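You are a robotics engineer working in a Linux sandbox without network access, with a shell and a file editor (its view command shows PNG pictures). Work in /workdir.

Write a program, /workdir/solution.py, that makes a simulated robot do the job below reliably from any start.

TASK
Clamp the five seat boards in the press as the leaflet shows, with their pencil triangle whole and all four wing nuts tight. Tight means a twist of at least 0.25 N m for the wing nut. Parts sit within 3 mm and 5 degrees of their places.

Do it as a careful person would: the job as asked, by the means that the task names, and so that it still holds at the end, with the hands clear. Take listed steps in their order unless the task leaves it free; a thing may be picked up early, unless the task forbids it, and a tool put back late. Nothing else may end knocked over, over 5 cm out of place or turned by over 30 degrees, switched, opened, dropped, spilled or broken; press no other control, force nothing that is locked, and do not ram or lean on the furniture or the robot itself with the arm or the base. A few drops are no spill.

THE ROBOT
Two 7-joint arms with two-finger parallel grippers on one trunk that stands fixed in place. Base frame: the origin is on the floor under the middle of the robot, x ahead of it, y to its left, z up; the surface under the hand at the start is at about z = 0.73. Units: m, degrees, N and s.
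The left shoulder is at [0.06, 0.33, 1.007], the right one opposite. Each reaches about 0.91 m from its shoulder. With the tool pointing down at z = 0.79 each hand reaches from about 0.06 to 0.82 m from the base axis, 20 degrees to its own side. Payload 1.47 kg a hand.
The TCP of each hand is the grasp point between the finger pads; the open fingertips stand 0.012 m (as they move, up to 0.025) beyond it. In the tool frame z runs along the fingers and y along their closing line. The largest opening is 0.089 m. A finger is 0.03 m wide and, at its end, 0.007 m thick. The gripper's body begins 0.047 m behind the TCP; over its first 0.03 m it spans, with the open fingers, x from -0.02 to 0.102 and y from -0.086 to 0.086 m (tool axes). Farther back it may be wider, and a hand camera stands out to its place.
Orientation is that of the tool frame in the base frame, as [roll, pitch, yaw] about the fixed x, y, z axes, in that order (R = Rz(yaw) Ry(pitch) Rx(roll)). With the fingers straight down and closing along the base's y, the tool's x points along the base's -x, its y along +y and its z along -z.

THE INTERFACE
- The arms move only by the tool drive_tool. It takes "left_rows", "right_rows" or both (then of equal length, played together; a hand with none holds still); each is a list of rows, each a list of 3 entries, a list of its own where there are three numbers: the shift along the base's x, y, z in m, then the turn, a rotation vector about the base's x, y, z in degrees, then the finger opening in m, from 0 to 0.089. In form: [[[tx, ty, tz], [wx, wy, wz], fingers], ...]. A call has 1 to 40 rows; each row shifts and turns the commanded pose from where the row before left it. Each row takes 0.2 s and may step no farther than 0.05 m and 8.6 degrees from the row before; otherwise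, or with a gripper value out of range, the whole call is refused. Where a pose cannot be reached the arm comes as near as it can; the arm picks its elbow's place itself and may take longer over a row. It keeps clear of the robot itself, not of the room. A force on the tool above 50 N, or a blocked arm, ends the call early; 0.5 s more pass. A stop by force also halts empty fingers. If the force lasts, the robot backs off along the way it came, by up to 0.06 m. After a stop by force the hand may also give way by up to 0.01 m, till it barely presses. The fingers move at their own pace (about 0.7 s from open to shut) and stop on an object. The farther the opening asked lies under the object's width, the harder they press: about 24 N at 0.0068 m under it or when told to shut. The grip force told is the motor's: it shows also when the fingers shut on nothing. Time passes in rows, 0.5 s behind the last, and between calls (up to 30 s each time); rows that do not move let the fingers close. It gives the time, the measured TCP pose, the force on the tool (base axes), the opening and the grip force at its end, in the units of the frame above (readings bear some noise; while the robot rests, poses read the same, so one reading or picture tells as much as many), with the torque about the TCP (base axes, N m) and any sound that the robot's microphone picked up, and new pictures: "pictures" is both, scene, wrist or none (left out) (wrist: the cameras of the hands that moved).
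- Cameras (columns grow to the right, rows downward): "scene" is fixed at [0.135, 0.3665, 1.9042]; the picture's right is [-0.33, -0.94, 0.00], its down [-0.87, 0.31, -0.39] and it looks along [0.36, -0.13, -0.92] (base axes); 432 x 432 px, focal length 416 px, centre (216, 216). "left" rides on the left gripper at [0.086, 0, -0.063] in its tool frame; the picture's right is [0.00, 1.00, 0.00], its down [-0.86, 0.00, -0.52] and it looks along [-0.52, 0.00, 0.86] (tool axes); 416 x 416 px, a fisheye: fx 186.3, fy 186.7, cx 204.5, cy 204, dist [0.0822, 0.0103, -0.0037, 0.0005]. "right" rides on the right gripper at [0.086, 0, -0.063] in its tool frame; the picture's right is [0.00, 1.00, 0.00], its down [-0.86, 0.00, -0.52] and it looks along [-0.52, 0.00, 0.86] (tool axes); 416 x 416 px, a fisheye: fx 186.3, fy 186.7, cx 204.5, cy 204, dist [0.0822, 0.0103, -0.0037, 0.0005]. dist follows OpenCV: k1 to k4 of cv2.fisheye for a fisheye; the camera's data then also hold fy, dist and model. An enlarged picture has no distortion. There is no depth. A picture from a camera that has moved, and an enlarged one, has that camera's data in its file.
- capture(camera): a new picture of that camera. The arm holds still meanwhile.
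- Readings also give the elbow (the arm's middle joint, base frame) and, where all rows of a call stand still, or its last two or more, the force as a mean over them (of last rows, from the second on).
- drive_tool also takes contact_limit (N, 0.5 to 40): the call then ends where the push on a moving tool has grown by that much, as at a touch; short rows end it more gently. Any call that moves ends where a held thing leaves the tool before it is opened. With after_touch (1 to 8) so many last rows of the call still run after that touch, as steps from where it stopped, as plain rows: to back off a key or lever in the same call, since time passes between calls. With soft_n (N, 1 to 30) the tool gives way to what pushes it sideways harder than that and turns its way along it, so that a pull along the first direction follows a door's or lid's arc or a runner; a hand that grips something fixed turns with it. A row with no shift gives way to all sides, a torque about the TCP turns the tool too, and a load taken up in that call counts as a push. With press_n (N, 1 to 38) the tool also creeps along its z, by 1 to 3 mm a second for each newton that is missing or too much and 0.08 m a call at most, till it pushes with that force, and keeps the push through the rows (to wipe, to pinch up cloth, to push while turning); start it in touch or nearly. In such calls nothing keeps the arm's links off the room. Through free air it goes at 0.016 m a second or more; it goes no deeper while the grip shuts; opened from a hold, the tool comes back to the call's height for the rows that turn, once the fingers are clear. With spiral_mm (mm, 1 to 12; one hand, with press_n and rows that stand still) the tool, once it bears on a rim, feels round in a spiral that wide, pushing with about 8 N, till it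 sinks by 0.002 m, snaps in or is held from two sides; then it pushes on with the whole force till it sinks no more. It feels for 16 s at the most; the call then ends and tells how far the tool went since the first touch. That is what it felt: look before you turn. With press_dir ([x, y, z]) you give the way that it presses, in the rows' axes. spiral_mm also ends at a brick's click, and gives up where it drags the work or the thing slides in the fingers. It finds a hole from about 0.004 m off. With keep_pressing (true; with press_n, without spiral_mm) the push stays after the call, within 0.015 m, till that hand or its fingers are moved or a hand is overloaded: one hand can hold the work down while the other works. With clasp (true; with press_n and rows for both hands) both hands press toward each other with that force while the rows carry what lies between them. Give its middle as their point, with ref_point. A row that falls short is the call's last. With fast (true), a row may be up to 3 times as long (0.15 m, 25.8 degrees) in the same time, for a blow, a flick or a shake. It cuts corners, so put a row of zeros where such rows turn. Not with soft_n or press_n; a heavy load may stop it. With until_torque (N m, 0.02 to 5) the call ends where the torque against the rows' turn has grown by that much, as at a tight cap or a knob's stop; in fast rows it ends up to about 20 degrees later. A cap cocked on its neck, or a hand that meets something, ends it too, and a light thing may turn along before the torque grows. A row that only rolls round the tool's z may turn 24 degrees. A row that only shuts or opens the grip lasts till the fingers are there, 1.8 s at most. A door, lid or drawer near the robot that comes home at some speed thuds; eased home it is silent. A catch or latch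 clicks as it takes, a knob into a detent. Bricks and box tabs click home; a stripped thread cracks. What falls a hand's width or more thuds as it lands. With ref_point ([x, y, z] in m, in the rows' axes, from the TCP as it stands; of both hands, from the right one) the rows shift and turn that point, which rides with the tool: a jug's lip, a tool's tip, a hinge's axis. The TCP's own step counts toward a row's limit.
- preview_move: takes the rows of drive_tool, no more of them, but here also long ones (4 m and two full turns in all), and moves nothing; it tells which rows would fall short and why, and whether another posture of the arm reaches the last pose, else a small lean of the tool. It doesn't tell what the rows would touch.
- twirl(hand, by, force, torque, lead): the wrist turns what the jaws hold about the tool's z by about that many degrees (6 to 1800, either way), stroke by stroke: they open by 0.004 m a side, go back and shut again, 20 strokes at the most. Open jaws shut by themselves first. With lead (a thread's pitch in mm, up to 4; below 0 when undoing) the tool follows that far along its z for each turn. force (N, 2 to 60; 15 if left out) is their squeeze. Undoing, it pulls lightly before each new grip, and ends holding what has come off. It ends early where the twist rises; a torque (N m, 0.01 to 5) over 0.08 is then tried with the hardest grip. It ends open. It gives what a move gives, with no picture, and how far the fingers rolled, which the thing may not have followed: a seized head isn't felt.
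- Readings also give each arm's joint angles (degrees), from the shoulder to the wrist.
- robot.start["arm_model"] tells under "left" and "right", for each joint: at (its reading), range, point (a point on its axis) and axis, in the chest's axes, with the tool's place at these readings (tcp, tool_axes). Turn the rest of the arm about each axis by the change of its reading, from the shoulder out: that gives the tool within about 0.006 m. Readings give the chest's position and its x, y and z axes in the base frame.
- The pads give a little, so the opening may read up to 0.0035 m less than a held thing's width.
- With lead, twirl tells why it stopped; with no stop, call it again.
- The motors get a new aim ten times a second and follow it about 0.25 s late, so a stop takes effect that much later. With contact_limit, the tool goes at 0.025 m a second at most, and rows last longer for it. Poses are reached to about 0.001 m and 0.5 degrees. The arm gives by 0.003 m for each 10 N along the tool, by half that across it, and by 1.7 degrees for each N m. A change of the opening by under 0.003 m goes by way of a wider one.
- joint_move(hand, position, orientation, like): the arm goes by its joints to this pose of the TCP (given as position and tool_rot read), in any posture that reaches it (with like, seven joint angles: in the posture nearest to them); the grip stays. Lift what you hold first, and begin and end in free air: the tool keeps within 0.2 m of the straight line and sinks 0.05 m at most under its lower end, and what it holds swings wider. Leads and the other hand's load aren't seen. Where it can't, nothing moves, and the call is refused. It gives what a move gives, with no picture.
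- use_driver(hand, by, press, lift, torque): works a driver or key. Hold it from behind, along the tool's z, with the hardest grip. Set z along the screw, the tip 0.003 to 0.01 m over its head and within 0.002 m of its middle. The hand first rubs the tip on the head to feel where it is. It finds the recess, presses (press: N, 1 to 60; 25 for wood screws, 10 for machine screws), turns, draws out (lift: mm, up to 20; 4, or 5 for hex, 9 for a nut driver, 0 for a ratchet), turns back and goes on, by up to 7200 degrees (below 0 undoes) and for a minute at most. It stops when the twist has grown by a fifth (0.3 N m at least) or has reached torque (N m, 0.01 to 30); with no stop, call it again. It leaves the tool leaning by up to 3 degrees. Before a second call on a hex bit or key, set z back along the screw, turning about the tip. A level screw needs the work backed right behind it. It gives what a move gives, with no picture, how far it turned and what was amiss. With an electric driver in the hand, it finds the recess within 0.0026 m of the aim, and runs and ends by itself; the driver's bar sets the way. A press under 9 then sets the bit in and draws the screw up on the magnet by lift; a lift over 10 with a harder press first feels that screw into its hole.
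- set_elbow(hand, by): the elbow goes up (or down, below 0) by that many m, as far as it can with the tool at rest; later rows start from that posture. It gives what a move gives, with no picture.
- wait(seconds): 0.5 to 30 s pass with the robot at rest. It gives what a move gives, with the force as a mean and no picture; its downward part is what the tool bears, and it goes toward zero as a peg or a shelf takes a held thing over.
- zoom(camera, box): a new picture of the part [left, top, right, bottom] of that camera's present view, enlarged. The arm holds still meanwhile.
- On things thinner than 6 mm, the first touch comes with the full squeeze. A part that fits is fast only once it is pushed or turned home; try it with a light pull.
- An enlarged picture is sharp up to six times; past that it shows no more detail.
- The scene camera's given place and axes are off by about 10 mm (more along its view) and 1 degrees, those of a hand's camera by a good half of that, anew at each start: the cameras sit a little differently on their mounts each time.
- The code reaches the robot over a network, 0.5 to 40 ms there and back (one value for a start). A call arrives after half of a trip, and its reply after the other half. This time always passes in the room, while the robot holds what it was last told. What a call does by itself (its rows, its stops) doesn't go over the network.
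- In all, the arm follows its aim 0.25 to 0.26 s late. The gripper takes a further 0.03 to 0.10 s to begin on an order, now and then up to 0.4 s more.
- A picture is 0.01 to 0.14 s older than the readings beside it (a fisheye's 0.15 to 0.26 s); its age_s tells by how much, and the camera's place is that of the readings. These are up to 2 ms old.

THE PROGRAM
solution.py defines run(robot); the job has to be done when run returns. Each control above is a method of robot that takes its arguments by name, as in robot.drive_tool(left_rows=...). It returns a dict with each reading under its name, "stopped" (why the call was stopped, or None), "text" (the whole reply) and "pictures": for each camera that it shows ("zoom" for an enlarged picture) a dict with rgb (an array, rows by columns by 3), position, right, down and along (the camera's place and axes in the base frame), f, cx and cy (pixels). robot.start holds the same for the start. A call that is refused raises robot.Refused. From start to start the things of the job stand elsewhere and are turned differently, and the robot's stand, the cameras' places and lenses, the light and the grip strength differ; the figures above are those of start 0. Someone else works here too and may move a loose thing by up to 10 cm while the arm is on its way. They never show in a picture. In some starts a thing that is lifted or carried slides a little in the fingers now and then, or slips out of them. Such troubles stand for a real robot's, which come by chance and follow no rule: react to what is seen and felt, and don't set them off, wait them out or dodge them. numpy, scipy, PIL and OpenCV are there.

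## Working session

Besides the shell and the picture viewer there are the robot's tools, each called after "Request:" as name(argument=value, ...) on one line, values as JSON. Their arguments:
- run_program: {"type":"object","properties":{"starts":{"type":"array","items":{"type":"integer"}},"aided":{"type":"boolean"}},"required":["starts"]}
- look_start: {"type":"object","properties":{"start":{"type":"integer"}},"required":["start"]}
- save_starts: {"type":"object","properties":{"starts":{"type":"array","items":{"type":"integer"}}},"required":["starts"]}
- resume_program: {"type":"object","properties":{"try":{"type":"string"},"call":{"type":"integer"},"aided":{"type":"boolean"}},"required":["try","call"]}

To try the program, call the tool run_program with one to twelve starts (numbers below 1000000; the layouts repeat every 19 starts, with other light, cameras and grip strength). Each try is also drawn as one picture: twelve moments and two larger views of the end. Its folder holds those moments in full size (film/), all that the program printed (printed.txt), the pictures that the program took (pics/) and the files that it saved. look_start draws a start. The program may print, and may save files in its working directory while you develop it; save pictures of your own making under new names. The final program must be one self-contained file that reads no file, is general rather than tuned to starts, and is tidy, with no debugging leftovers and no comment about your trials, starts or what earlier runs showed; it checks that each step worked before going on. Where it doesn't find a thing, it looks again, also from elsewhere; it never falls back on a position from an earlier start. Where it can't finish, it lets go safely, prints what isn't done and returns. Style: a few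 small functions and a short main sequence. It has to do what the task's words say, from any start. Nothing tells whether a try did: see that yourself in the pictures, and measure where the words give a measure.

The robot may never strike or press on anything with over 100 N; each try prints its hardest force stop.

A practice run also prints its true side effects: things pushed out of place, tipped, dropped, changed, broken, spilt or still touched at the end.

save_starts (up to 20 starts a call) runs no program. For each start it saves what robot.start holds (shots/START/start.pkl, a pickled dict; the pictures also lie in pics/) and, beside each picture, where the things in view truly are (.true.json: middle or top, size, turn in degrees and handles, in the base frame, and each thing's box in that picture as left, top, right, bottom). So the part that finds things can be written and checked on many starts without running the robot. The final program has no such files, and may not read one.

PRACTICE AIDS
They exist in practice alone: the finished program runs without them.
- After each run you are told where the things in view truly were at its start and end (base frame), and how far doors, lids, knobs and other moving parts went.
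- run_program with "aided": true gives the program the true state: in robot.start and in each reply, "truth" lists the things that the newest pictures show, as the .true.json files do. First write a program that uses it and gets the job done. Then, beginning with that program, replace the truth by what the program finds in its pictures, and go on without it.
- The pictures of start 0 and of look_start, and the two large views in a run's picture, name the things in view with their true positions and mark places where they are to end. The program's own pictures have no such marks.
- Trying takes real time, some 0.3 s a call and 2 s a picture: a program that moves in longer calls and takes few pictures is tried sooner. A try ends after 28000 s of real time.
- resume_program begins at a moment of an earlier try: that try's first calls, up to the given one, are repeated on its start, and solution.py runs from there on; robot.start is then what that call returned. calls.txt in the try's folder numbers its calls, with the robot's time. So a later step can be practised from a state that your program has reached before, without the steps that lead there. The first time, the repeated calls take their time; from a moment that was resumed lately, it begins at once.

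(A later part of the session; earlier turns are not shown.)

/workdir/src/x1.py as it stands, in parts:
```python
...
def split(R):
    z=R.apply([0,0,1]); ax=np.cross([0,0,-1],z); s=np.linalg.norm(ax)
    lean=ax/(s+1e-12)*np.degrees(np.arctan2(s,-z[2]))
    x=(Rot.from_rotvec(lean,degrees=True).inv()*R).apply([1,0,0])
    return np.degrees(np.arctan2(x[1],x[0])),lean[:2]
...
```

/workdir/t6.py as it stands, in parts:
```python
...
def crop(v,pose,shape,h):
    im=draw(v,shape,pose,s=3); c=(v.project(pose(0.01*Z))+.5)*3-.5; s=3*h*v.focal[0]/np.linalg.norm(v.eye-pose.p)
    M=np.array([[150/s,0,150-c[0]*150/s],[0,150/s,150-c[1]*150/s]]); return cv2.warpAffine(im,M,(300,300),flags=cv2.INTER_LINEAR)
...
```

Request:
run_program(starts=[400,401,402,403,406,407,409,410,411,415,416,417], aided=false)

```text
start 400: the program ran to its end; ended at 1552 s after 790 calls; force stops 0; side effects: none; picture: runs/035_start400/film.png
truly, at the start (base frame, m): seat board middle [0.669, 0.453, 0.74], turned -1.0 degrees; seat board middle [0.801, 0.498, 0.74], turned -173.0 degrees; seat board middle [0.385, 0.447, 0.74], turned -35.0 degrees; seat board middle [0.733, 0.472, 0.74], turned 180.0 degrees; seat board middle [0.567, 0.513, 0.74], turned -7.0 degrees; wedge block middle [0.733, -0.251, 0.753], turned 18.0 degrees; clamping bar middle [0.622, -0.081, 0.743], turned 5.0 degrees; clamping bar middle [0.664, -0.154, 0.743], turned 2.0 degrees; thick washer middle [0.357, 0.066, 0.734], turned 41.0 degrees; thick washer middle [0.532, -0.255, 0.734], turned -33.0 degrees; thick washer middle [0.55, -0.332, 0.734], turned -12.0 degrees; thick washer middle [0.879, -0.116, 0.734], turned -41.0 degrees; wing nut middle [0.622, -0.381, 0.741], turned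 -176.0 degrees; wing nut middle [0.622, -0.223, 0.741], turned -135.0 degrees; wing nut middle [0.32, -0.108, 0.741], turned -34.0 degrees; wing nut middle [0.841, -0.308, 0.741], turned -25.0 degrees
truly, at the end (base frame, m): seat board middle [0.645, 0.248, 0.762], turned -90.0 degrees; seat board middle [0.644, 0.206, 0.762], turned -90.0 degrees; seat board middle [0.645, 0.162, 0.762], turned -90.0 degrees; seat board middle [0.645, 0.116, 0.762], turned -90.0 degrees; seat board middle [0.646, 0.074, 0.762], turned -90.0 degrees; wedge block middle [0.645, 0.037, 0.775], turned 90.0 degrees; clamping bar middle [0.721, 0.146, 0.785], turned -90.0 degrees; clamping bar middle [0.569, 0.148, 0.785], turned 90.0 degrees; thick washer middle [0.72, 0.298, 0.802], turned 85.0 degrees; thick washer middle [0.721, -0.004, 0.802], turned 12.0 degrees; thick washer middle [0.57, -0.005, 0.802], turned 57.0 degrees; wing nut middle [0.72, -0.005, 0.816], turned 161.0 degrees; wing nut middle [0.57, 0.299, 0.817], turned 157.0 degrees; wing nut middle [0.72, 0.299, 0.817], turned -11.0 degrees; wing nut middle [0.57, -0.005, 0.816], turned -16.0 degrees; back post middle [0.533, -0.623, 0.744], turned -90.0 degrees

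start 401: the program ran to its end; ended at 1571 s after 805 calls; force stops 0; side effects: none; picture: runs/035_start401/film.png
truly, at the start (base frame, m): seat board middle [0.657, 0.407, 0.74], turned -3.0 degrees; seat board middle [0.885, 0.414, 0.74], turned 29.0 degrees; seat board middle [0.43, 0.095, 0.74], turned 24.0 degrees; seat board middle [0.745, 0.394, 0.74], turned -179.0 degrees; seat board middle [0.486, 0.345, 0.74], turned 10.0 degrees; wedge block middle [0.692, -0.379, 0.753], turned -89.0 degrees; clamping bar middle [0.645, -0.196, 0.743], turned -3.0 degrees; clamping bar middle [0.822, -0.284, 0.743], turned -8.0 degrees; thick washer middle [0.546, -0.373, 0.734], turned -96.0 degrees; thick washer middle [0.421, -0.164, 0.734], turned 124.0 degrees; thick washer middle [0.495, -0.253, 0.734], turned -4.0 degrees; thick washer middle [0.365, -0.266, 0.734], turned 72.0 degrees; wing nut middle [0.774, -0.443, 0.741], turned -110.0 degrees; wing nut middle [0.334, -0.33, 0.741], turned 176.0 degrees; wing nut middle [0.531, -0.436, 0.741], turned -152.0 degrees; wing nut middle [0.6, -0.443, 0.741], turned -16.0 degrees
truly, at the end (base frame, m): seat board middle [0.646, 0.148, 0.762], turned -90.0 degrees; seat board middle [0.645, 0.106, 0.762], turned -90.0 degrees; seat board middle [0.645, 0.062, 0.762], turned -90.0 degrees; seat board middle [0.645, 0.016, 0.762], turned -90.0 degrees; seat board middle [0.645, -0.026, 0.762], turned -90.0 degrees; wedge block middle [0.646, -0.064, 0.775], turned -90.0 degrees; clamping bar middle [0.57, 0.048, 0.785], turned 90.0 degrees; clamping bar middle [0.72, 0.048, 0.785], turned 90.0 degrees; thick washer middle [0.571, -0.105, 0.802], turned -72.0 degrees; thick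 washer middle [0.57, 0.199, 0.802], turned 168.0 degrees; thick washer middle [0.721, -0.105, 0.801], turned -2.0 degrees; thick washer middle [0.72, 0.198, 0.802], turned 117.0 degrees; wing nut middle [0.57, -0.105, 0.816], turned 131.0 degrees; wing nut middle [0.72, 0.199, 0.817], turned -179.0 degrees; wing nut middle [0.57, 0.199, 0.817], turned -142.0 degrees; wing nut middle [0.72, -0.105, 0.816], turned -48.0 degrees

start 402: the program ran to its end; ended at 1875 s after 978 calls; force stops 0; side effects: none; picture: runs/035_start402/film.png
truly, at the start (base frame, m): seat board middle [0.663, 0.438, 0.74], turned 1.0 degrees; seat board middle [0.891, 0.44, 0.74], turned -40.0 degrees; seat board middle [0.45, 0.272, 0.74], turned 169.0 degrees; seat board middle [0.731, 0.415, 0.74], turned -177.0 degrees; seat board middle [0.572, 0.452, 0.74], turned -10.0 degrees; wedge block middle [0.586, -0.268, 0.753], turned 176.0 degrees; clamping bar middle [0.401, -0.129, 0.743], turned -2.0 degrees; clamping bar middle [0.696, -0.189, 0.743], turned 0.0 degrees; thick washer middle [0.638, -0.32, 0.734], turned 143.0 degrees; thick washer middle [0.693, -0.242, 0.734], turned 115.0 degrees; thick washer middle [0.336, -0.194, 0.734], turned -167.0 degrees; thick washer middle [0.82, -0.313, 0.734], turned 27.0 degrees; wing nut middle [0.765, -0.371, 0.741], turned -119.0 degrees; wing nut middle [0.341, -0.3, 0.741], turned 105.0 degrees; wing nut middle [0.571, -0.396, 0.741], turned -74.0 degrees; wing nut middle [0.532, -0.256, 0.741], turned 54.0 degrees
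truly, at the end (base frame, m): seat board middle [0.645, 0.198, 0.762], turned -90.0 degrees; seat board middle [0.644, 0.156, 0.762], turned -90.0 degrees; seat board middle [0.645, 0.112, 0.762], turned -90.0 degrees; seat board middle [0.644, 0.066, 0.762], turned -90.0 degrees; seat board middle [0.644, 0.024, 0.762], turned -90.0 degrees; wedge block middle [0.644, -0.014, 0.775], turned 90.0 degrees; clamping bar middle [0.72, 0.098, 0.785], turned 90.0 degrees; clamping bar middle [0.57, 0.096, 0.785], turned 90.0 degrees; thick washer middle [0.72, -0.055, 0.802], turned -179.0 degrees; thick washer middle [0.571, 0.249, 0.802], turned -155.0 degrees; thick washer middle [0.721, 0.249, 0.802], turned -118.0 degrees; thick washer middle [0.571, -0.056, 0.802], turned 59.0 degrees; wing nut middle [0.57, -0.055, 0.816], turned 157.0 degrees; wing nut middle [0.72, 0.249, 0.817], turned 160.0 degrees; wing nut middle [0.57, 0.249, 0.817], turned -36.0 degrees; wing nut middle [0.72, -0.055, 0.816], turned -37.0 degrees

start 403: the program ran to its end; ended at 2188 s after 1098 calls; force stops 0; side effects: none; picture: runs/035_start403/film.png
truly, at the start (base frame, m): seat board middle [0.659, 0.411, 0.74], turned 0.0 degrees; seat board middle [0.839, 0.398, 0.74], turned -168.0 degrees; seat board middle [0.452, 0.335, 0.74], turned 37.0 degrees; seat board middle [0.74, 0.39, 0.74], turned -180.0 degrees; seat board middle [0.584, 0.373, 0.74], turned 2.0 degrees; wedge block middle [0.732, -0.469, 0.753], turned 59.0 degrees; clamping bar middle [0.646, -0.19, 0.743], turned 1.0 degrees; clamping bar middle [0.657, -0.247, 0.743], turned 0.0 degrees; thick washer middle [0.598, -0.338, 0.734], turned 70.0 degrees; thick washer middle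 [0.438, -0.033, 0.734], turned -37.0 degrees; thick washer middle [0.405, -0.096, 0.734], turned -172.0 degrees; thick washer middle [0.731, -0.349, 0.734], turned 135.0 degrees; wing nut middle [0.331, -0.092, 0.741], turned -6.0 degrees; wing nut middle [0.906, -0.289, 0.741], turned 9.0 degrees; wing nut middle [0.652, -0.331, 0.741], turned 44.0 degrees; wing nut middle [0.371, -0.384, 0.741], turned 67.0 degrees
truly, at the end (base frame, m): seat board middle [0.645, 0.148, 0.762], turned -90.0 degrees; seat board middle [0.644, 0.106, 0.762], turned -90.0 degrees; seat board middle [0.644, 0.062, 0.762], turned -90.0 degrees; seat board middle [0.645, 0.016, 0.762], turned -90.0 degrees; seat board middle [0.644, -0.026, 0.762], turned -90.0 degrees; wedge block middle [0.645, -0.063, 0.775], turned 90.0 degrees; clamping bar middle [0.72, 0.046, 0.785], turned -90.0 degrees; clamping bar middle [0.571, 0.048, 0.785], turned 90.0 degrees; thick washer middle [0.57, 0.198, 0.802], turned 40.0 degrees; thick washer middle [0.57, -0.104, 0.802], turned 159.0 degrees; wing nut middle [0.72, 0.199, 0.817], turned -20.0 degrees; wing nut middle [0.57, 0.199, 0.817], turned -40.0 degrees; wing nut middle [0.72, -0.105, 0.816], turned -30.0 degrees; wing nut middle [0.57, -0.105, 0.816], turned -55.0 degrees; back post middle [0.533, -0.723, 0.744], turned -90.0 degrees

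start 406: the program ran to its end; ended at 1605 s after 862 calls; force stops 0; side effects: none; picture: runs/035_start406/film.png
truly, at the start (base frame, m): seat board middle [0.614, 0.504, 0.74], turned -142.0 degrees; seat board middle [0.811, 0.481, 0.74], turned -176.0 degrees; seat board middle [0.457, 0.328, 0.74], turned -178.0 degrees; seat board middle [0.906, 0.509, 0.74], turned 14.0 degrees; seat board middle [0.745, 0.541, 0.74], turned -178.0 degrees; wedge block middle [0.916, -0.182, 0.753], turned -61.0 degrees; clamping bar middle [0.648, -0.072, 0.743], turned -4.0 degrees; clamping bar middle [0.663, -0.15, 0.743], turned 1.0 degrees; thick washer middle [0.398, 0.044, 0.734], turned 134.0 degrees; thick washer middle [0.385, -0.245, 0.734], turned 81.0 degrees; thick washer middle [0.565, -0.275, 0.734], turned -101.0 degrees; thick washer middle [0.475, 0.001, 0.734], turned 69.0 degrees; wing nut middle [0.711, -0.258, 0.741], turned 72.0 degrees; wing nut middle [0.461, -0.153, 0.741], turned 65.0 degrees; wing nut middle [0.662, -0.324, 0.741], turned 110.0 degrees; wing nut middle [0.551, -0.396, 0.741], turned -166.0 degrees
truly, at the end (base frame, m): seat board middle [0.645, 0.248, 0.762], turned -90.0 degrees; seat board middle [0.646, 0.206, 0.762], turned -90.0 degrees; seat board middle [0.644, 0.162, 0.762], turned -90.0 degrees; seat board middle [0.645, 0.116, 0.762], turned -90.0 degrees; seat board middle [0.644, 0.074, 0.762], turned -90.0 degrees; wedge block middle [0.646, 0.037, 0.775], turned 90.0 degrees; clamping bar middle [0.721, 0.147, 0.785], turned -90.0 degrees; clamping bar middle [0.571, 0.147, 0.785], turned 90.0 degrees; thick washer middle [0.721, -0.006, 0.802], turned 117.0 degrees;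 thick washer middle [0.571, -0.006, 0.802], turned -68.0 degrees; thick washer middle [0.57, 0.298, 0.802], turned 112.0 degrees; wing nut middle [0.57, -0.005, 0.816], turned -16.0 degrees; wing nut middle [0.72, 0.299, 0.817], turned 166.0 degrees; back post middle [0.533, -0.623, 0.744], turned -90.0 degrees

start 407: the program ran to its end; ended at 1601 s after 824 calls; force stops 0; side effects: none; picture: runs/035_start407/film.png
truly, at the start (base frame, m): seat board middle [0.735, 0.513, 0.74], turned 3.0 degrees; seat board middle [0.917, 0.45, 0.74], turned -95.0 degrees; seat board middle [0.554, 0.509, 0.74], turned -8.0 degrees; seat board middle [0.655, 0.523, 0.74], turned -172.0 degrees; seat board middle [0.386, 0.41, 0.74], turned -141.0 degrees; wedge block middle [0.797, -0.373, 0.753], turned -87.0 degrees; clamping bar middle [0.63, -0.075, 0.743], turned -1.0 degrees; clamping bar middle [0.695, -0.171, 0.743], turned -4.0 degrees; thick washer middle [0.506, -0.244, 0.734], turned 56.0 degrees; thick washer middle [0.413, -0.058, 0.734], turned -122.0 degrees; thick washer middle [0.424, -0.282, 0.734], turned -126.0 degrees; thick washer middle [0.906, -0.164, 0.734], turned 13.0 degrees; wing nut middle [0.515, 0.08, 0.741], turned 42.0 degrees; wing nut middle [0.766, -0.225, 0.741], turned 172.0 degrees; wing nut middle [0.686, -0.262, 0.741], turned -140.0 degrees; wing nut middle [0.563, -0.38, 0.741], turned -75.0 degrees
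truly, at the end (base frame, m): seat board middle [0.695, 0.248, 0.762], turned -90.0 degrees; seat board middle [0.696, 0.206, 0.762], turned -90.0 degrees; seat board middle [0.696, 0.162, 0.762], turned -90.0 degrees; seat board middle [0.696, 0.116, 0.762], turned -90.0 degrees; seat board middle [0.695, 0.074, 0.762], turned -90.0 degrees; wedge block middle [0.695, 0.036, 0.775], turned -90.0 degrees; clamping bar middle [0.62, 0.146, 0.785], turned 90.0 degrees; clamping bar middle [0.77, 0.146, 0.785], turned -90.0 degrees; thick washer middle [0.62, 0.299, 0.802], turned 108.0 degrees; thick washer middle [0.771, 0.298, 0.802], turned -68.0 degrees; thick washer middle [0.769, -0.006, 0.802], turned -93.0 degrees; thick washer middle [0.621, -0.005, 0.802], turned 87.0 degrees; wing nut middle [0.77, 0.299, 0.817], turned -17.0 degrees; wing nut middle [0.77, -0.005, 0.816], turned 166.0 degrees; wing nut middle [0.62, -0.005, 0.816], turned 155.0 degrees; wing nut middle [0.62, 0.299, 0.817], turned -24.0 degrees

start 409: the program ran to its end; ended at 1874 s after 972 calls; force stops 0; side effects: none; picture: runs/035_start409/film.png
truly, at the start (base frame, m): seat board middle [0.66, 0.411, 0.74], turned -2.0 degrees; seat board middle [0.834, 0.453, 0.74], turned -166.0 degrees; seat board middle [0.398, 0.466, 0.74], turned -28.0 degrees; seat board middle [0.733, 0.434, 0.74], turned -180.0 degrees; seat board middle [0.546, 0.4, 0.74], turned -5.0 degrees; wedge block middle [0.709, -0.394, 0.753], turned 62.0 degrees; clamping bar middle [0.656, -0.146, 0.743], turned 2.0 degrees; clamping bar middle [0.647, -0.205, 0.743], turned 0.0 degrees; thick washer middle [0.437, -0.255, 0.734], turned 9.0 degrees; thick washer middle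 [0.486, -0.289, 0.734], turned 34.0 degrees; thick washer middle [0.595, -0.364, 0.734], turned 144.0 degrees; thick washer middle [0.482, -0.392, 0.734], turned 146.0 degrees; wing nut middle [0.544, -0.411, 0.741], turned 93.0 degrees; wing nut middle [0.348, -0.023, 0.741], turned 105.0 degrees; wing nut middle [0.777, -0.294, 0.741], turned 55.0 degrees; wing nut middle [0.613, -0.422, 0.741], turned 123.0 degrees
truly, at the end (base frame, m): seat board middle [0.645, 0.198, 0.762], turned -90.0 degrees; seat board middle [0.644, 0.156, 0.762], turned -90.0 degrees; seat board middle [0.645, 0.112, 0.762], turned -90.0 degrees; seat board middle [0.644, 0.066, 0.762], turned -90.0 degrees; seat board middle [0.644, 0.024, 0.762], turned -90.0 degrees; wedge block middle [0.646, -0.013, 0.775], turned 90.0 degrees; clamping bar middle [0.721, 0.098, 0.785], turned -90.0 degrees; clamping bar middle [0.57, 0.098, 0.785], turned 90.0 degrees; thick washer middle [0.72, 0.25, 0.802], turned 63.0 degrees; thick washer middle [0.571, -0.056, 0.802], turned -162.0 degrees; thick washer middle [0.57, 0.248, 0.802], turned -126.0 degrees; wing nut middle [0.57, 0.249, 0.817], turned -33.0 degrees; wing nut middle [0.72, 0.249, 0.817], turned 165.0 degrees; wing nut middle [0.57, -0.055, 0.816], turned -26.0 degrees; back post middle [0.533, -0.673, 0.744], turned -90.0 degrees

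start 410: the program ran to its end; ended at 1449 s after 744 calls; force stops 0; side effects: none; picture: runs/035_start410/film.png
truly, at the start (base frame, m): seat board middle [0.664, 0.4, 0.74], turned 1.0 degrees; seat board middle [0.836, 0.41, 0.74], turned 168.0 degrees; seat board middle [0.398, 0.269, 0.74], turned 10.0 degrees; seat board middle [0.745, 0.361, 0.74], turned 180.0 degrees; seat board middle [0.533, 0.371, 0.74], turned -2.0 degrees; wedge block middle [0.6, -0.368, 0.753], turned 8.0 degrees; clamping bar middle [0.71, -0.195, 0.743], turned -1.0 degrees; clamping bar middle [0.657, -0.247, 0.743], turned 0.0 degrees; thick washer middle [0.376, -0.052, 0.734], turned -141.0 degrees; thick washer middle [0.52, -0.322, 0.734], turned 78.0 degrees; thick washer middle [0.391, -0.235, 0.734], turned -125.0 degrees; thick washer middle [0.77, -0.296, 0.734], turned 138.0 degrees; wing nut middle [0.419, -0.477, 0.741], turned 77.0 degrees; wing nut middle [0.326, -0.184, 0.741], turned 132.0 degrees; wing nut middle [0.695, -0.45, 0.741], turned -130.0 degrees
truly, at the end (base frame, m): seat board middle [0.644, 0.148, 0.762], turned -90.0 degrees; seat board middle [0.645, 0.106, 0.762], turned -90.0 degrees; seat board middle [0.645, 0.062, 0.762], turned -90.0 degrees; seat board middle [0.646, 0.016, 0.762], turned -90.0 degrees; seat board middle [0.645, -0.026, 0.762], turned -90.0 degrees; wedge block middle [0.645, -0.063, 0.775], turned 90.0 degrees; clamping bar middle [0.721, 0.048, 0.785], turned 90.0 degrees; clamping bar middle [0.57, 0.047, 0.785], turned 90.0 degrees; thick washer middle [0.57, 0.198, 0.802], turned -112.0 degrees; thick washer middle [0.721, -0.105, 0.802], turned 92.0 degrees; thick washer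 middle [0.721, 0.198, 0.802], turned -77.0 degrees; thick washer middle [0.571, -0.105, 0.802], turned 162.0 degrees; wing nut middle [0.57, 0.199, 0.817], turned -96.0 degrees; wing nut middle [0.72, 0.199, 0.817], turned 163.0 degrees; wing nut middle [0.72, -0.105, 0.816], turned -174.0 degrees; wing nut middle [0.57, -0.105, 0.816], turned -102.0 degrees

start 411: the program ran to its end; ended at 1684 s after 869 calls; force stops 0; side effects: none; picture: runs/035_start411/film.png
truly, at the start (base frame, m): seat board middle [0.667, 0.481, 0.74], turned 0.0 degrees; seat board middle [0.871, 0.561, 0.74], turned 131.0 degrees; seat board middle [0.431, 0.468, 0.74], turned 11.0 degrees; seat board middle [0.733, 0.472, 0.74], turned 180.0 degrees; seat board middle [0.577, 0.498, 0.74], turned -1.0 degrees; wedge block middle [0.584, -0.365, 0.753], turned 8.0 degrees; clamping bar middle [0.459, 0.15, 0.743], turned -85.0 degrees; clamping bar middle [0.665, -0.128, 0.743], turned 1.0 degrees; thick washer middle [0.423, -0.392, 0.734], turned 16.0 degrees; thick washer middle [0.653, -0.269, 0.734], turned 161.0 degrees; thick washer middle [0.499, -0.272, 0.734], turned -50.0 degrees; thick washer middle [0.789, -0.065, 0.734], turned 56.0 degrees; wing nut middle [0.306, -0.001, 0.741], turned 41.0 degrees; wing nut middle [0.728, -0.343, 0.741], turned 143.0 degrees; wing nut middle [0.447, -0.153, 0.741], turned -174.0 degrees; wing nut middle [0.451, -0.062, 0.741], turned -150.0 degrees
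truly, at the end (base frame, m): seat board middle [0.646, 0.248, 0.762], turned -90.0 degrees; seat board middle [0.644, 0.206, 0.762], turned -90.0 degrees; seat board middle [0.645, 0.162, 0.762], turned -90.0 degrees; seat board middle [0.645, 0.116, 0.762], turned -90.0 degrees; seat board middle [0.646, 0.074, 0.762], turned -90.0 degrees; wedge block middle [0.645, 0.036, 0.775], turned 90.0 degrees; clamping bar middle [0.72, 0.146, 0.785], turned -90.0 degrees; clamping bar middle [0.57, 0.147, 0.785], turned 90.0 degrees; thick washer middle [0.57, 0.3, 0.802], turned 130.0 degrees; thick washer middle [0.719, 0.299, 0.802], turned 17.0 degrees; thick washer middle [0.57, -0.006, 0.802], turned 103.0 degrees; wing nut middle [0.57, 0.299, 0.817], turned 155.0 degrees; wing nut middle [0.57, -0.005, 0.816], turned 167.0 degrees; wing nut middle [0.72, 0.299, 0.817], turned 166.0 degrees; wing nut middle [0.72, -0.005, 0.816], turned 158.0 degrees; back post middle [0.533, -0.623, 0.744], turned -90.0 degrees

start 415: the program ran to its end; ended at 1509 s after 787 calls; force stops 0; side effects: none; picture: runs/035_start415/film.png
truly, at the start (base frame, m): seat board middle [0.658, 0.413, 0.74], turned -4.0 degrees; seat board middle [0.915, 0.436, 0.74], turned -13.0 degrees; seat board middle [0.398, 0.242, 0.74], turned -101.0 degrees; seat board middle [0.765, 0.434, 0.74], turned 166.0 degrees; seat board middle [0.532, 0.433, 0.74], turned 12.0 degrees; wedge block middle [0.921, -0.283, 0.753], turned 135.0 degrees; clamping bar middle [0.669, -0.187, 0.743], turned 1.0 degrees; clamping bar middle [0.644, -0.254, 0.743], turned -1.0 degrees; thick washer middle [0.477, -0.077, 0.734], turned -158.0 degrees; thick washer middle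 [0.827, -0.425, 0.734], turned -112.0 degrees; thick washer middle [0.41, -0.013, 0.734], turned 67.0 degrees; thick washer middle [0.332, -0.182, 0.734], turned -156.0 degrees; wing nut middle [0.41, -0.124, 0.741], turned 108.0 degrees; wing nut middle [0.688, -0.354, 0.741], turned 106.0 degrees; wing nut middle [0.478, -0.381, 0.741], turned -148.0 degrees; wing nut middle [0.581, -0.31, 0.741], turned 57.0 degrees
truly, at the end (base frame, m): seat board middle [0.645, 0.148, 0.762], turned -90.0 degrees; seat board middle [0.644, 0.106, 0.762], turned -90.0 degrees; seat board middle [0.644, 0.062, 0.762], turned -90.0 degrees; seat board middle [0.644, 0.016, 0.762], turned -90.0 degrees; seat board middle [0.646, -0.026, 0.762], turned -90.0 degrees; wedge block middle [0.645, -0.063, 0.775], turned 90.0 degrees; clamping bar middle [0.72, 0.048, 0.785], turned -90.0 degrees; clamping bar middle [0.57, 0.047, 0.785], turned 90.0 degrees; thick washer middle [0.719, -0.105, 0.802], turned -180.0 degrees; thick washer middle [0.571, -0.106, 0.802], turned -88.0 degrees; thick washer middle [0.72, 0.2, 0.802], turned 102.0 degrees; thick washer middle [0.571, 0.199, 0.802], turned -112.0 degrees; wing nut middle [0.72, 0.199, 0.817], turned 163.0 degrees; wing nut middle [0.57, -0.105, 0.816], turned 127.0 degrees; wing nut middle [0.72, -0.105, 0.816], turned -168.0 degrees; wing nut middle [0.57, 0.199, 0.817], turned 81.0 degrees

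start 416: the program ran to its end; ended at 1574 s after 833 calls; force stops 0; side effects: none; picture: runs/035_start416/film.png
truly, at the start (base frame, m): seat board middle [0.661, 0.385, 0.74], turned -2.0 degrees; seat board middle [0.844, 0.394, 0.74], turned -169.0 degrees; seat board middle [0.399, 0.181, 0.74], turned -17.0 degrees; seat board middle [0.75, 0.351, 0.74], turned -180.0 degrees; seat board middle [0.568, 0.406, 0.74], turned -13.0 degrees; wedge block middle [0.392, -0.301, 0.753], turned 57.0 degrees; clamping bar middle [0.657, -0.181, 0.743], turned 0.0 degrees; clamping bar middle [0.772, -0.471, 0.743], turned 5.0 degrees; thick washer middle [0.552, -0.477, 0.734], turned 100.0 degrees; thick washer middle [0.642, -0.268, 0.734], turned -132.0 degrees; thick washer middle [0.712, -0.313, 0.734], turned 147.0 degrees; thick washer middle [0.713, -0.233, 0.734], turned -81.0 degrees; wing nut middle [0.446, -0.024, 0.741], turned 105.0 degrees; wing nut middle [0.749, -0.381, 0.741], turned -8.0 degrees; wing nut middle [0.457, -0.224, 0.741], turned 102.0 degrees; wing nut middle [0.549, -0.368, 0.741], turned -6.0 degrees
truly, at the end (base frame, m): seat board middle [0.645, 0.148, 0.762], turned -90.0 degrees; seat board middle [0.645, 0.106, 0.762], turned -90.0 degrees; seat board middle [0.645, 0.062, 0.762], turned -90.0 degrees; seat board middle [0.645, 0.016, 0.762], turned -90.0 degrees; seat board middle [0.645, -0.026, 0.762], turned -90.0 degrees; wedge block middle [0.646, -0.064, 0.775], turned 90.0 degrees; clamping bar middle [0.571, 0.047, 0.785], turned 90.0 degrees; clamping bar middle [0.721, 0.047, 0.785], turned 90.0 degrees; thick washer middle [0.721, 0.199, 0.802], turned 147.0 degrees; thick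 washer middle [0.57, 0.199, 0.802], turned -88.0 degrees; thick washer middle [0.721, -0.106, 0.802], turned 162.0 degrees; thick washer middle [0.571, -0.105, 0.802], turned -55.0 degrees; wing nut middle [0.57, 0.199, 0.817], turned 143.0 degrees; wing nut middle [0.57, -0.105, 0.816], turned -49.0 degrees; wing nut middle [0.72, 0.199, 0.817], turned 159.0 degrees; wing nut middle [0.72, -0.105, 0.816], turned -29.0 degrees

start 417: the program ran to its end; ended at 1587 s after 848 calls; force stops 0; side effects: none; picture: runs/035_start417/film.png
truly, at the start (base frame, m): seat board middle [0.651, 0.432, 0.74], turned 1.0 degrees; seat board middle [0.873, 0.459, 0.74], turned -29.0 degrees; seat board middle [0.343, 0.39, 0.74], turned 120.0 degrees; seat board middle [0.726, 0.381, 0.74], turned 175.0 degrees; seat board middle [0.535, 0.378, 0.74], turned -3.0 degrees; wedge block middle [0.783, -0.467, 0.753], turned -62.0 degrees; clamping bar middle [0.639, -0.16, 0.743], turned -1.0 degrees; clamping bar middle [0.64, -0.369, 0.743], turned 94.0 degrees; thick washer middle [0.731, -0.328, 0.734], turned 73.0 degrees; thick washer middle [0.403, -0.277, 0.734], turned 60.0 degrees; thick washer middle [0.706, -0.257, 0.734], turned -34.0 degrees; thick washer middle [0.578, -0.277, 0.734], turned 131.0 degrees; wing nut middle [0.335, -0.191, 0.741], turned 3.0 degrees; wing nut middle [0.4, -0.169, 0.741], turned 80.0 degrees; wing nut middle [0.909, -0.353, 0.741], turned -148.0 degrees; wing nut middle [0.744, -0.208, 0.741], turned 173.0 degrees
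truly, at the end (base frame, m): seat board middle [0.645, 0.148, 0.762], turned -90.0 degrees; seat board middle [0.644, 0.106, 0.762], turned -90.0 degrees; seat board middle [0.644, 0.062, 0.762], turned -90.0 degrees; seat board middle [0.644, 0.016, 0.762], turned -90.0 degrees; seat board middle [0.644, -0.026, 0.762], turned -90.0 degrees; wedge block middle [0.644, -0.063, 0.775], turned -90.0 degrees; clamping bar middle [0.571, 0.047, 0.785], turned 90.0 degrees; clamping bar middle [0.72, 0.046, 0.785], turned -90.0 degrees; thick washer middle [0.72, -0.106, 0.802], turned 82.0 degrees; thick washer middle [0.721, 0.199, 0.802], turned 96.0 degrees; thick washer middle [0.57, -0.105, 0.802], turned -9.0 degrees; thick washer middle [0.57, 0.199, 0.802], turned 174.0 degrees; wing nut middle [0.57, 0.199, 0.817], turned -24.0 degrees; wing nut middle [0.72, 0.199, 0.817], turned 167.0 degrees; wing nut middle [0.57, -0.105, 0.816], turned 139.0 degrees; wing nut middle [0.72, -0.105, 0.816], turned 139.0 degrees
```

```bash
cd /workdir; cmp solution.py final_v2.py && cmp solution.py runs/035_start400/solution.py && echo same; wc -c runs/035_*/printed.txt | tr '\n' ' '; ls runs/035_start406/film; python - <<'E'
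from PIL import Image, ImageDraw
import glob
ds=sorted(glob.glob('runs/035_start*'))
M=Image.new('RGB',(4*400,3*340))
for k,d in enumerate(ds):
    f=sorted(glob.glob(d+'/film/*'))[-1]
    im=Image.open(f).convert('RGB'); 
    if k==0: print(f, im.size)
    s=im.width/432
    c=im.crop((int(130*s),int(105*s),int(330*s),int(275*s))).resize((400,340),Image.LANCZOS)
    ImageDraw.Draw(c).text((3,3),d[-3:],fill=(255,0,255)); M.paste(c,(k%4*400,k//4*340))
M.save('ends.png')
E
```

```text
same
0 runs/035_start400/printed.txt 0 runs/035_start401/printed.txt 0 runs/035_start402/printed.txt 0 runs/035_start403/printed.txt 0 runs/035_start406/printed.txt 0 runs/035_start407/printed.txt 0 runs/035_start409/printed.txt 0 runs/035_start410/printed.txt 0 runs/035_start411/printed.txt 0 runs/035_start415/printed.txt 0 runs/035_start416/printed.txt 0 runs/035_start417/printed.txt 0 total 00_0s.png
01_55s.png
02_94s.png
03_166s.png
04_239s.png
05_385s.png
06_532s.png
07_785s.png
08_920s.png
09_1138s.png
10_1335s.png
11_1605s.png
runs/035_start400/film/11_1552s.png (640, 400)
```

View /workdir/ends.png

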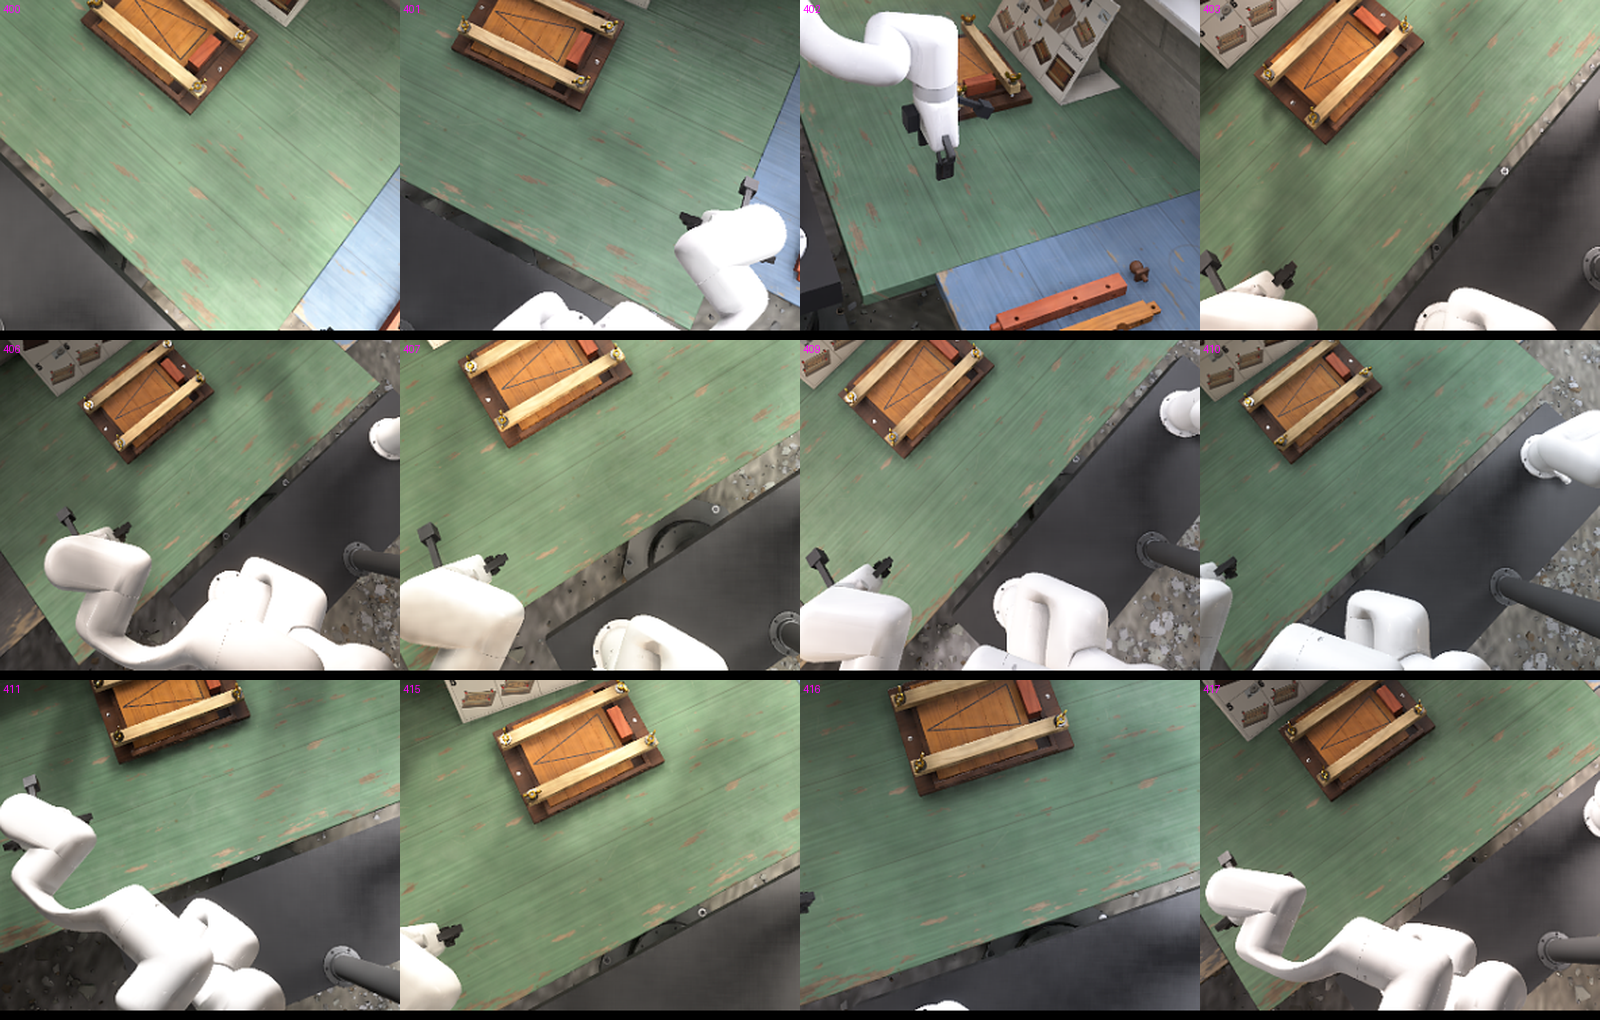

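```bash
cd /workdir; python - <<'E'
from PIL import Image, ImageDraw
import glob
ds=sorted(glob.glob('runs/035_start*'))
M=Image.new('RGB',(4*450,3*375+375))
for k,d in enumerate(ds):
    im=Image.open(sorted(glob.glob(d+'/film/*'))[-1]).convert('RGB')
    c=im.crop((230,45,410,195)).resize((450,375),Image.LANCZOS)
    ImageDraw.Draw(c).text((3,3),d[-3:],fill=(255,0,255)); M.paste(c,(k%4*450,k//4*375))
fs=[f for f in sorted(glob.glob('runs/035_start402/pics/*.png'),key=lambda f:int(f.split('/')[-1].split('_')[0]))][-1:]
ex=[Image.open('runs/035_start402/film.png').convert('RGB').crop((0,600,640,1000)).resize((600,375)),
    Image.open(sorted(glob.glob('runs/035_start402/film/*'))[-3]).convert('RGB').crop((230,45,410,195)).resize((450,375),Image.LANCZOS),
    Image.open(fs[0]).convert('RGB').resize((375,375))]
x=0
for e in ex: M.paste(e,(x,1125)); x+=e.width
M.save('ends2.png')
E
for s in 400 401 402 403 406 407 409 410 411 415 416 417; do echo -n "$s:$(grep -c capture runs/035_start$s/calls.txt) "; done; echo; for s in 2022 2041 2060 2079 2014 2019 2023 2020 2027 2028; do echo -n "$s:$(grep -c 'TROUBLE.*left the tool' runs/034_start$s/log.txt) "; done
```

```text
400:62 401:66 402:75 403:96 406:72 407:64 409:74 410:61 411:62 415:65 416:68 417:70 
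2022:1 2041:2 2060:4 2079:6 2014:4 2019:0 2023:4 2020:4 2027:3 2028:4 
```

View /workdir/ends2.png

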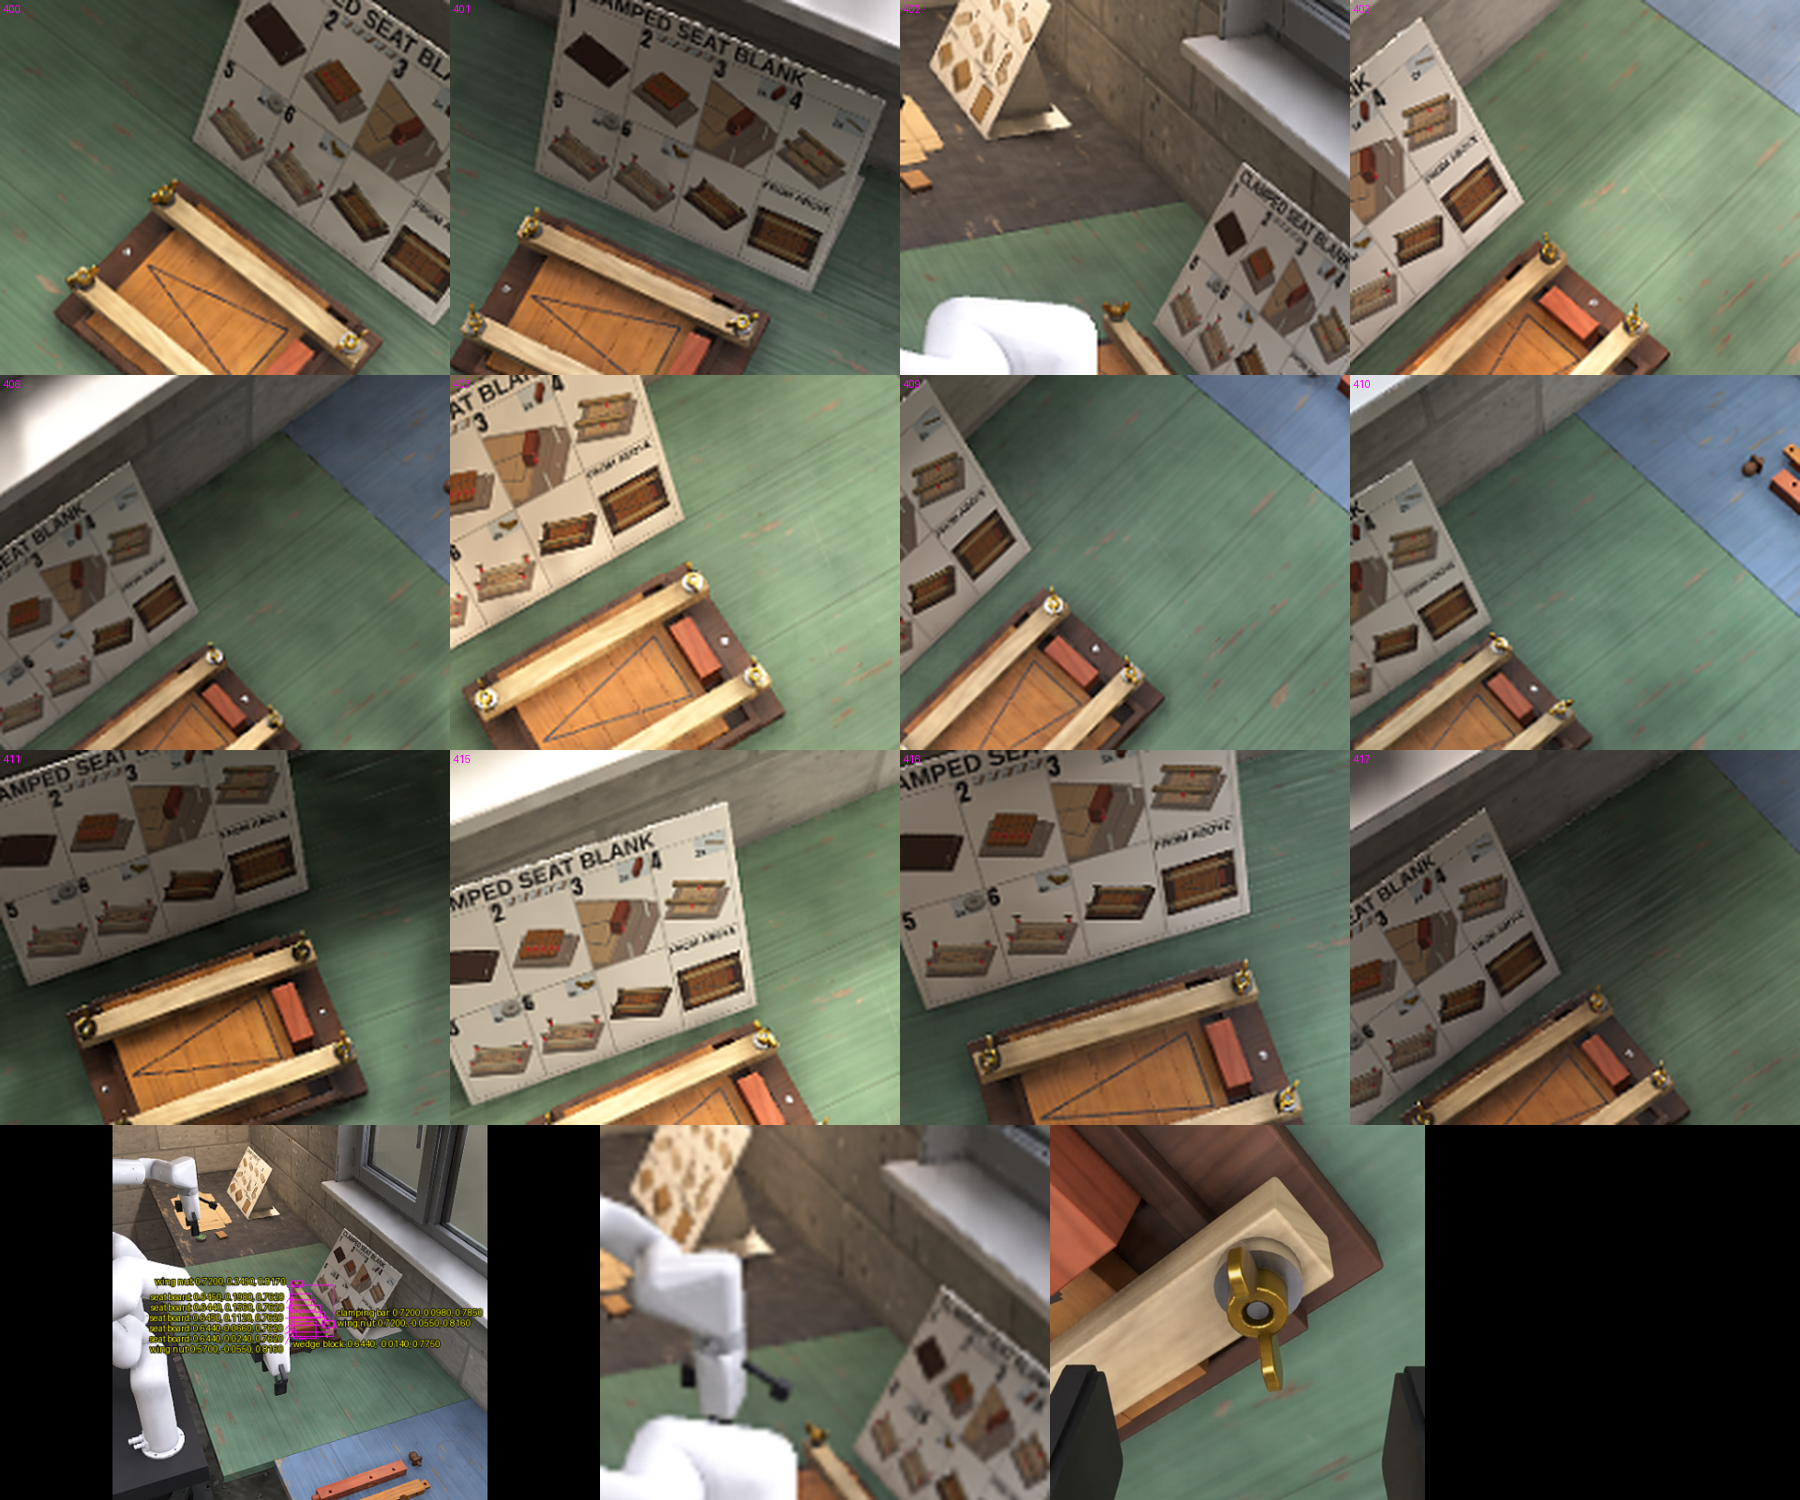

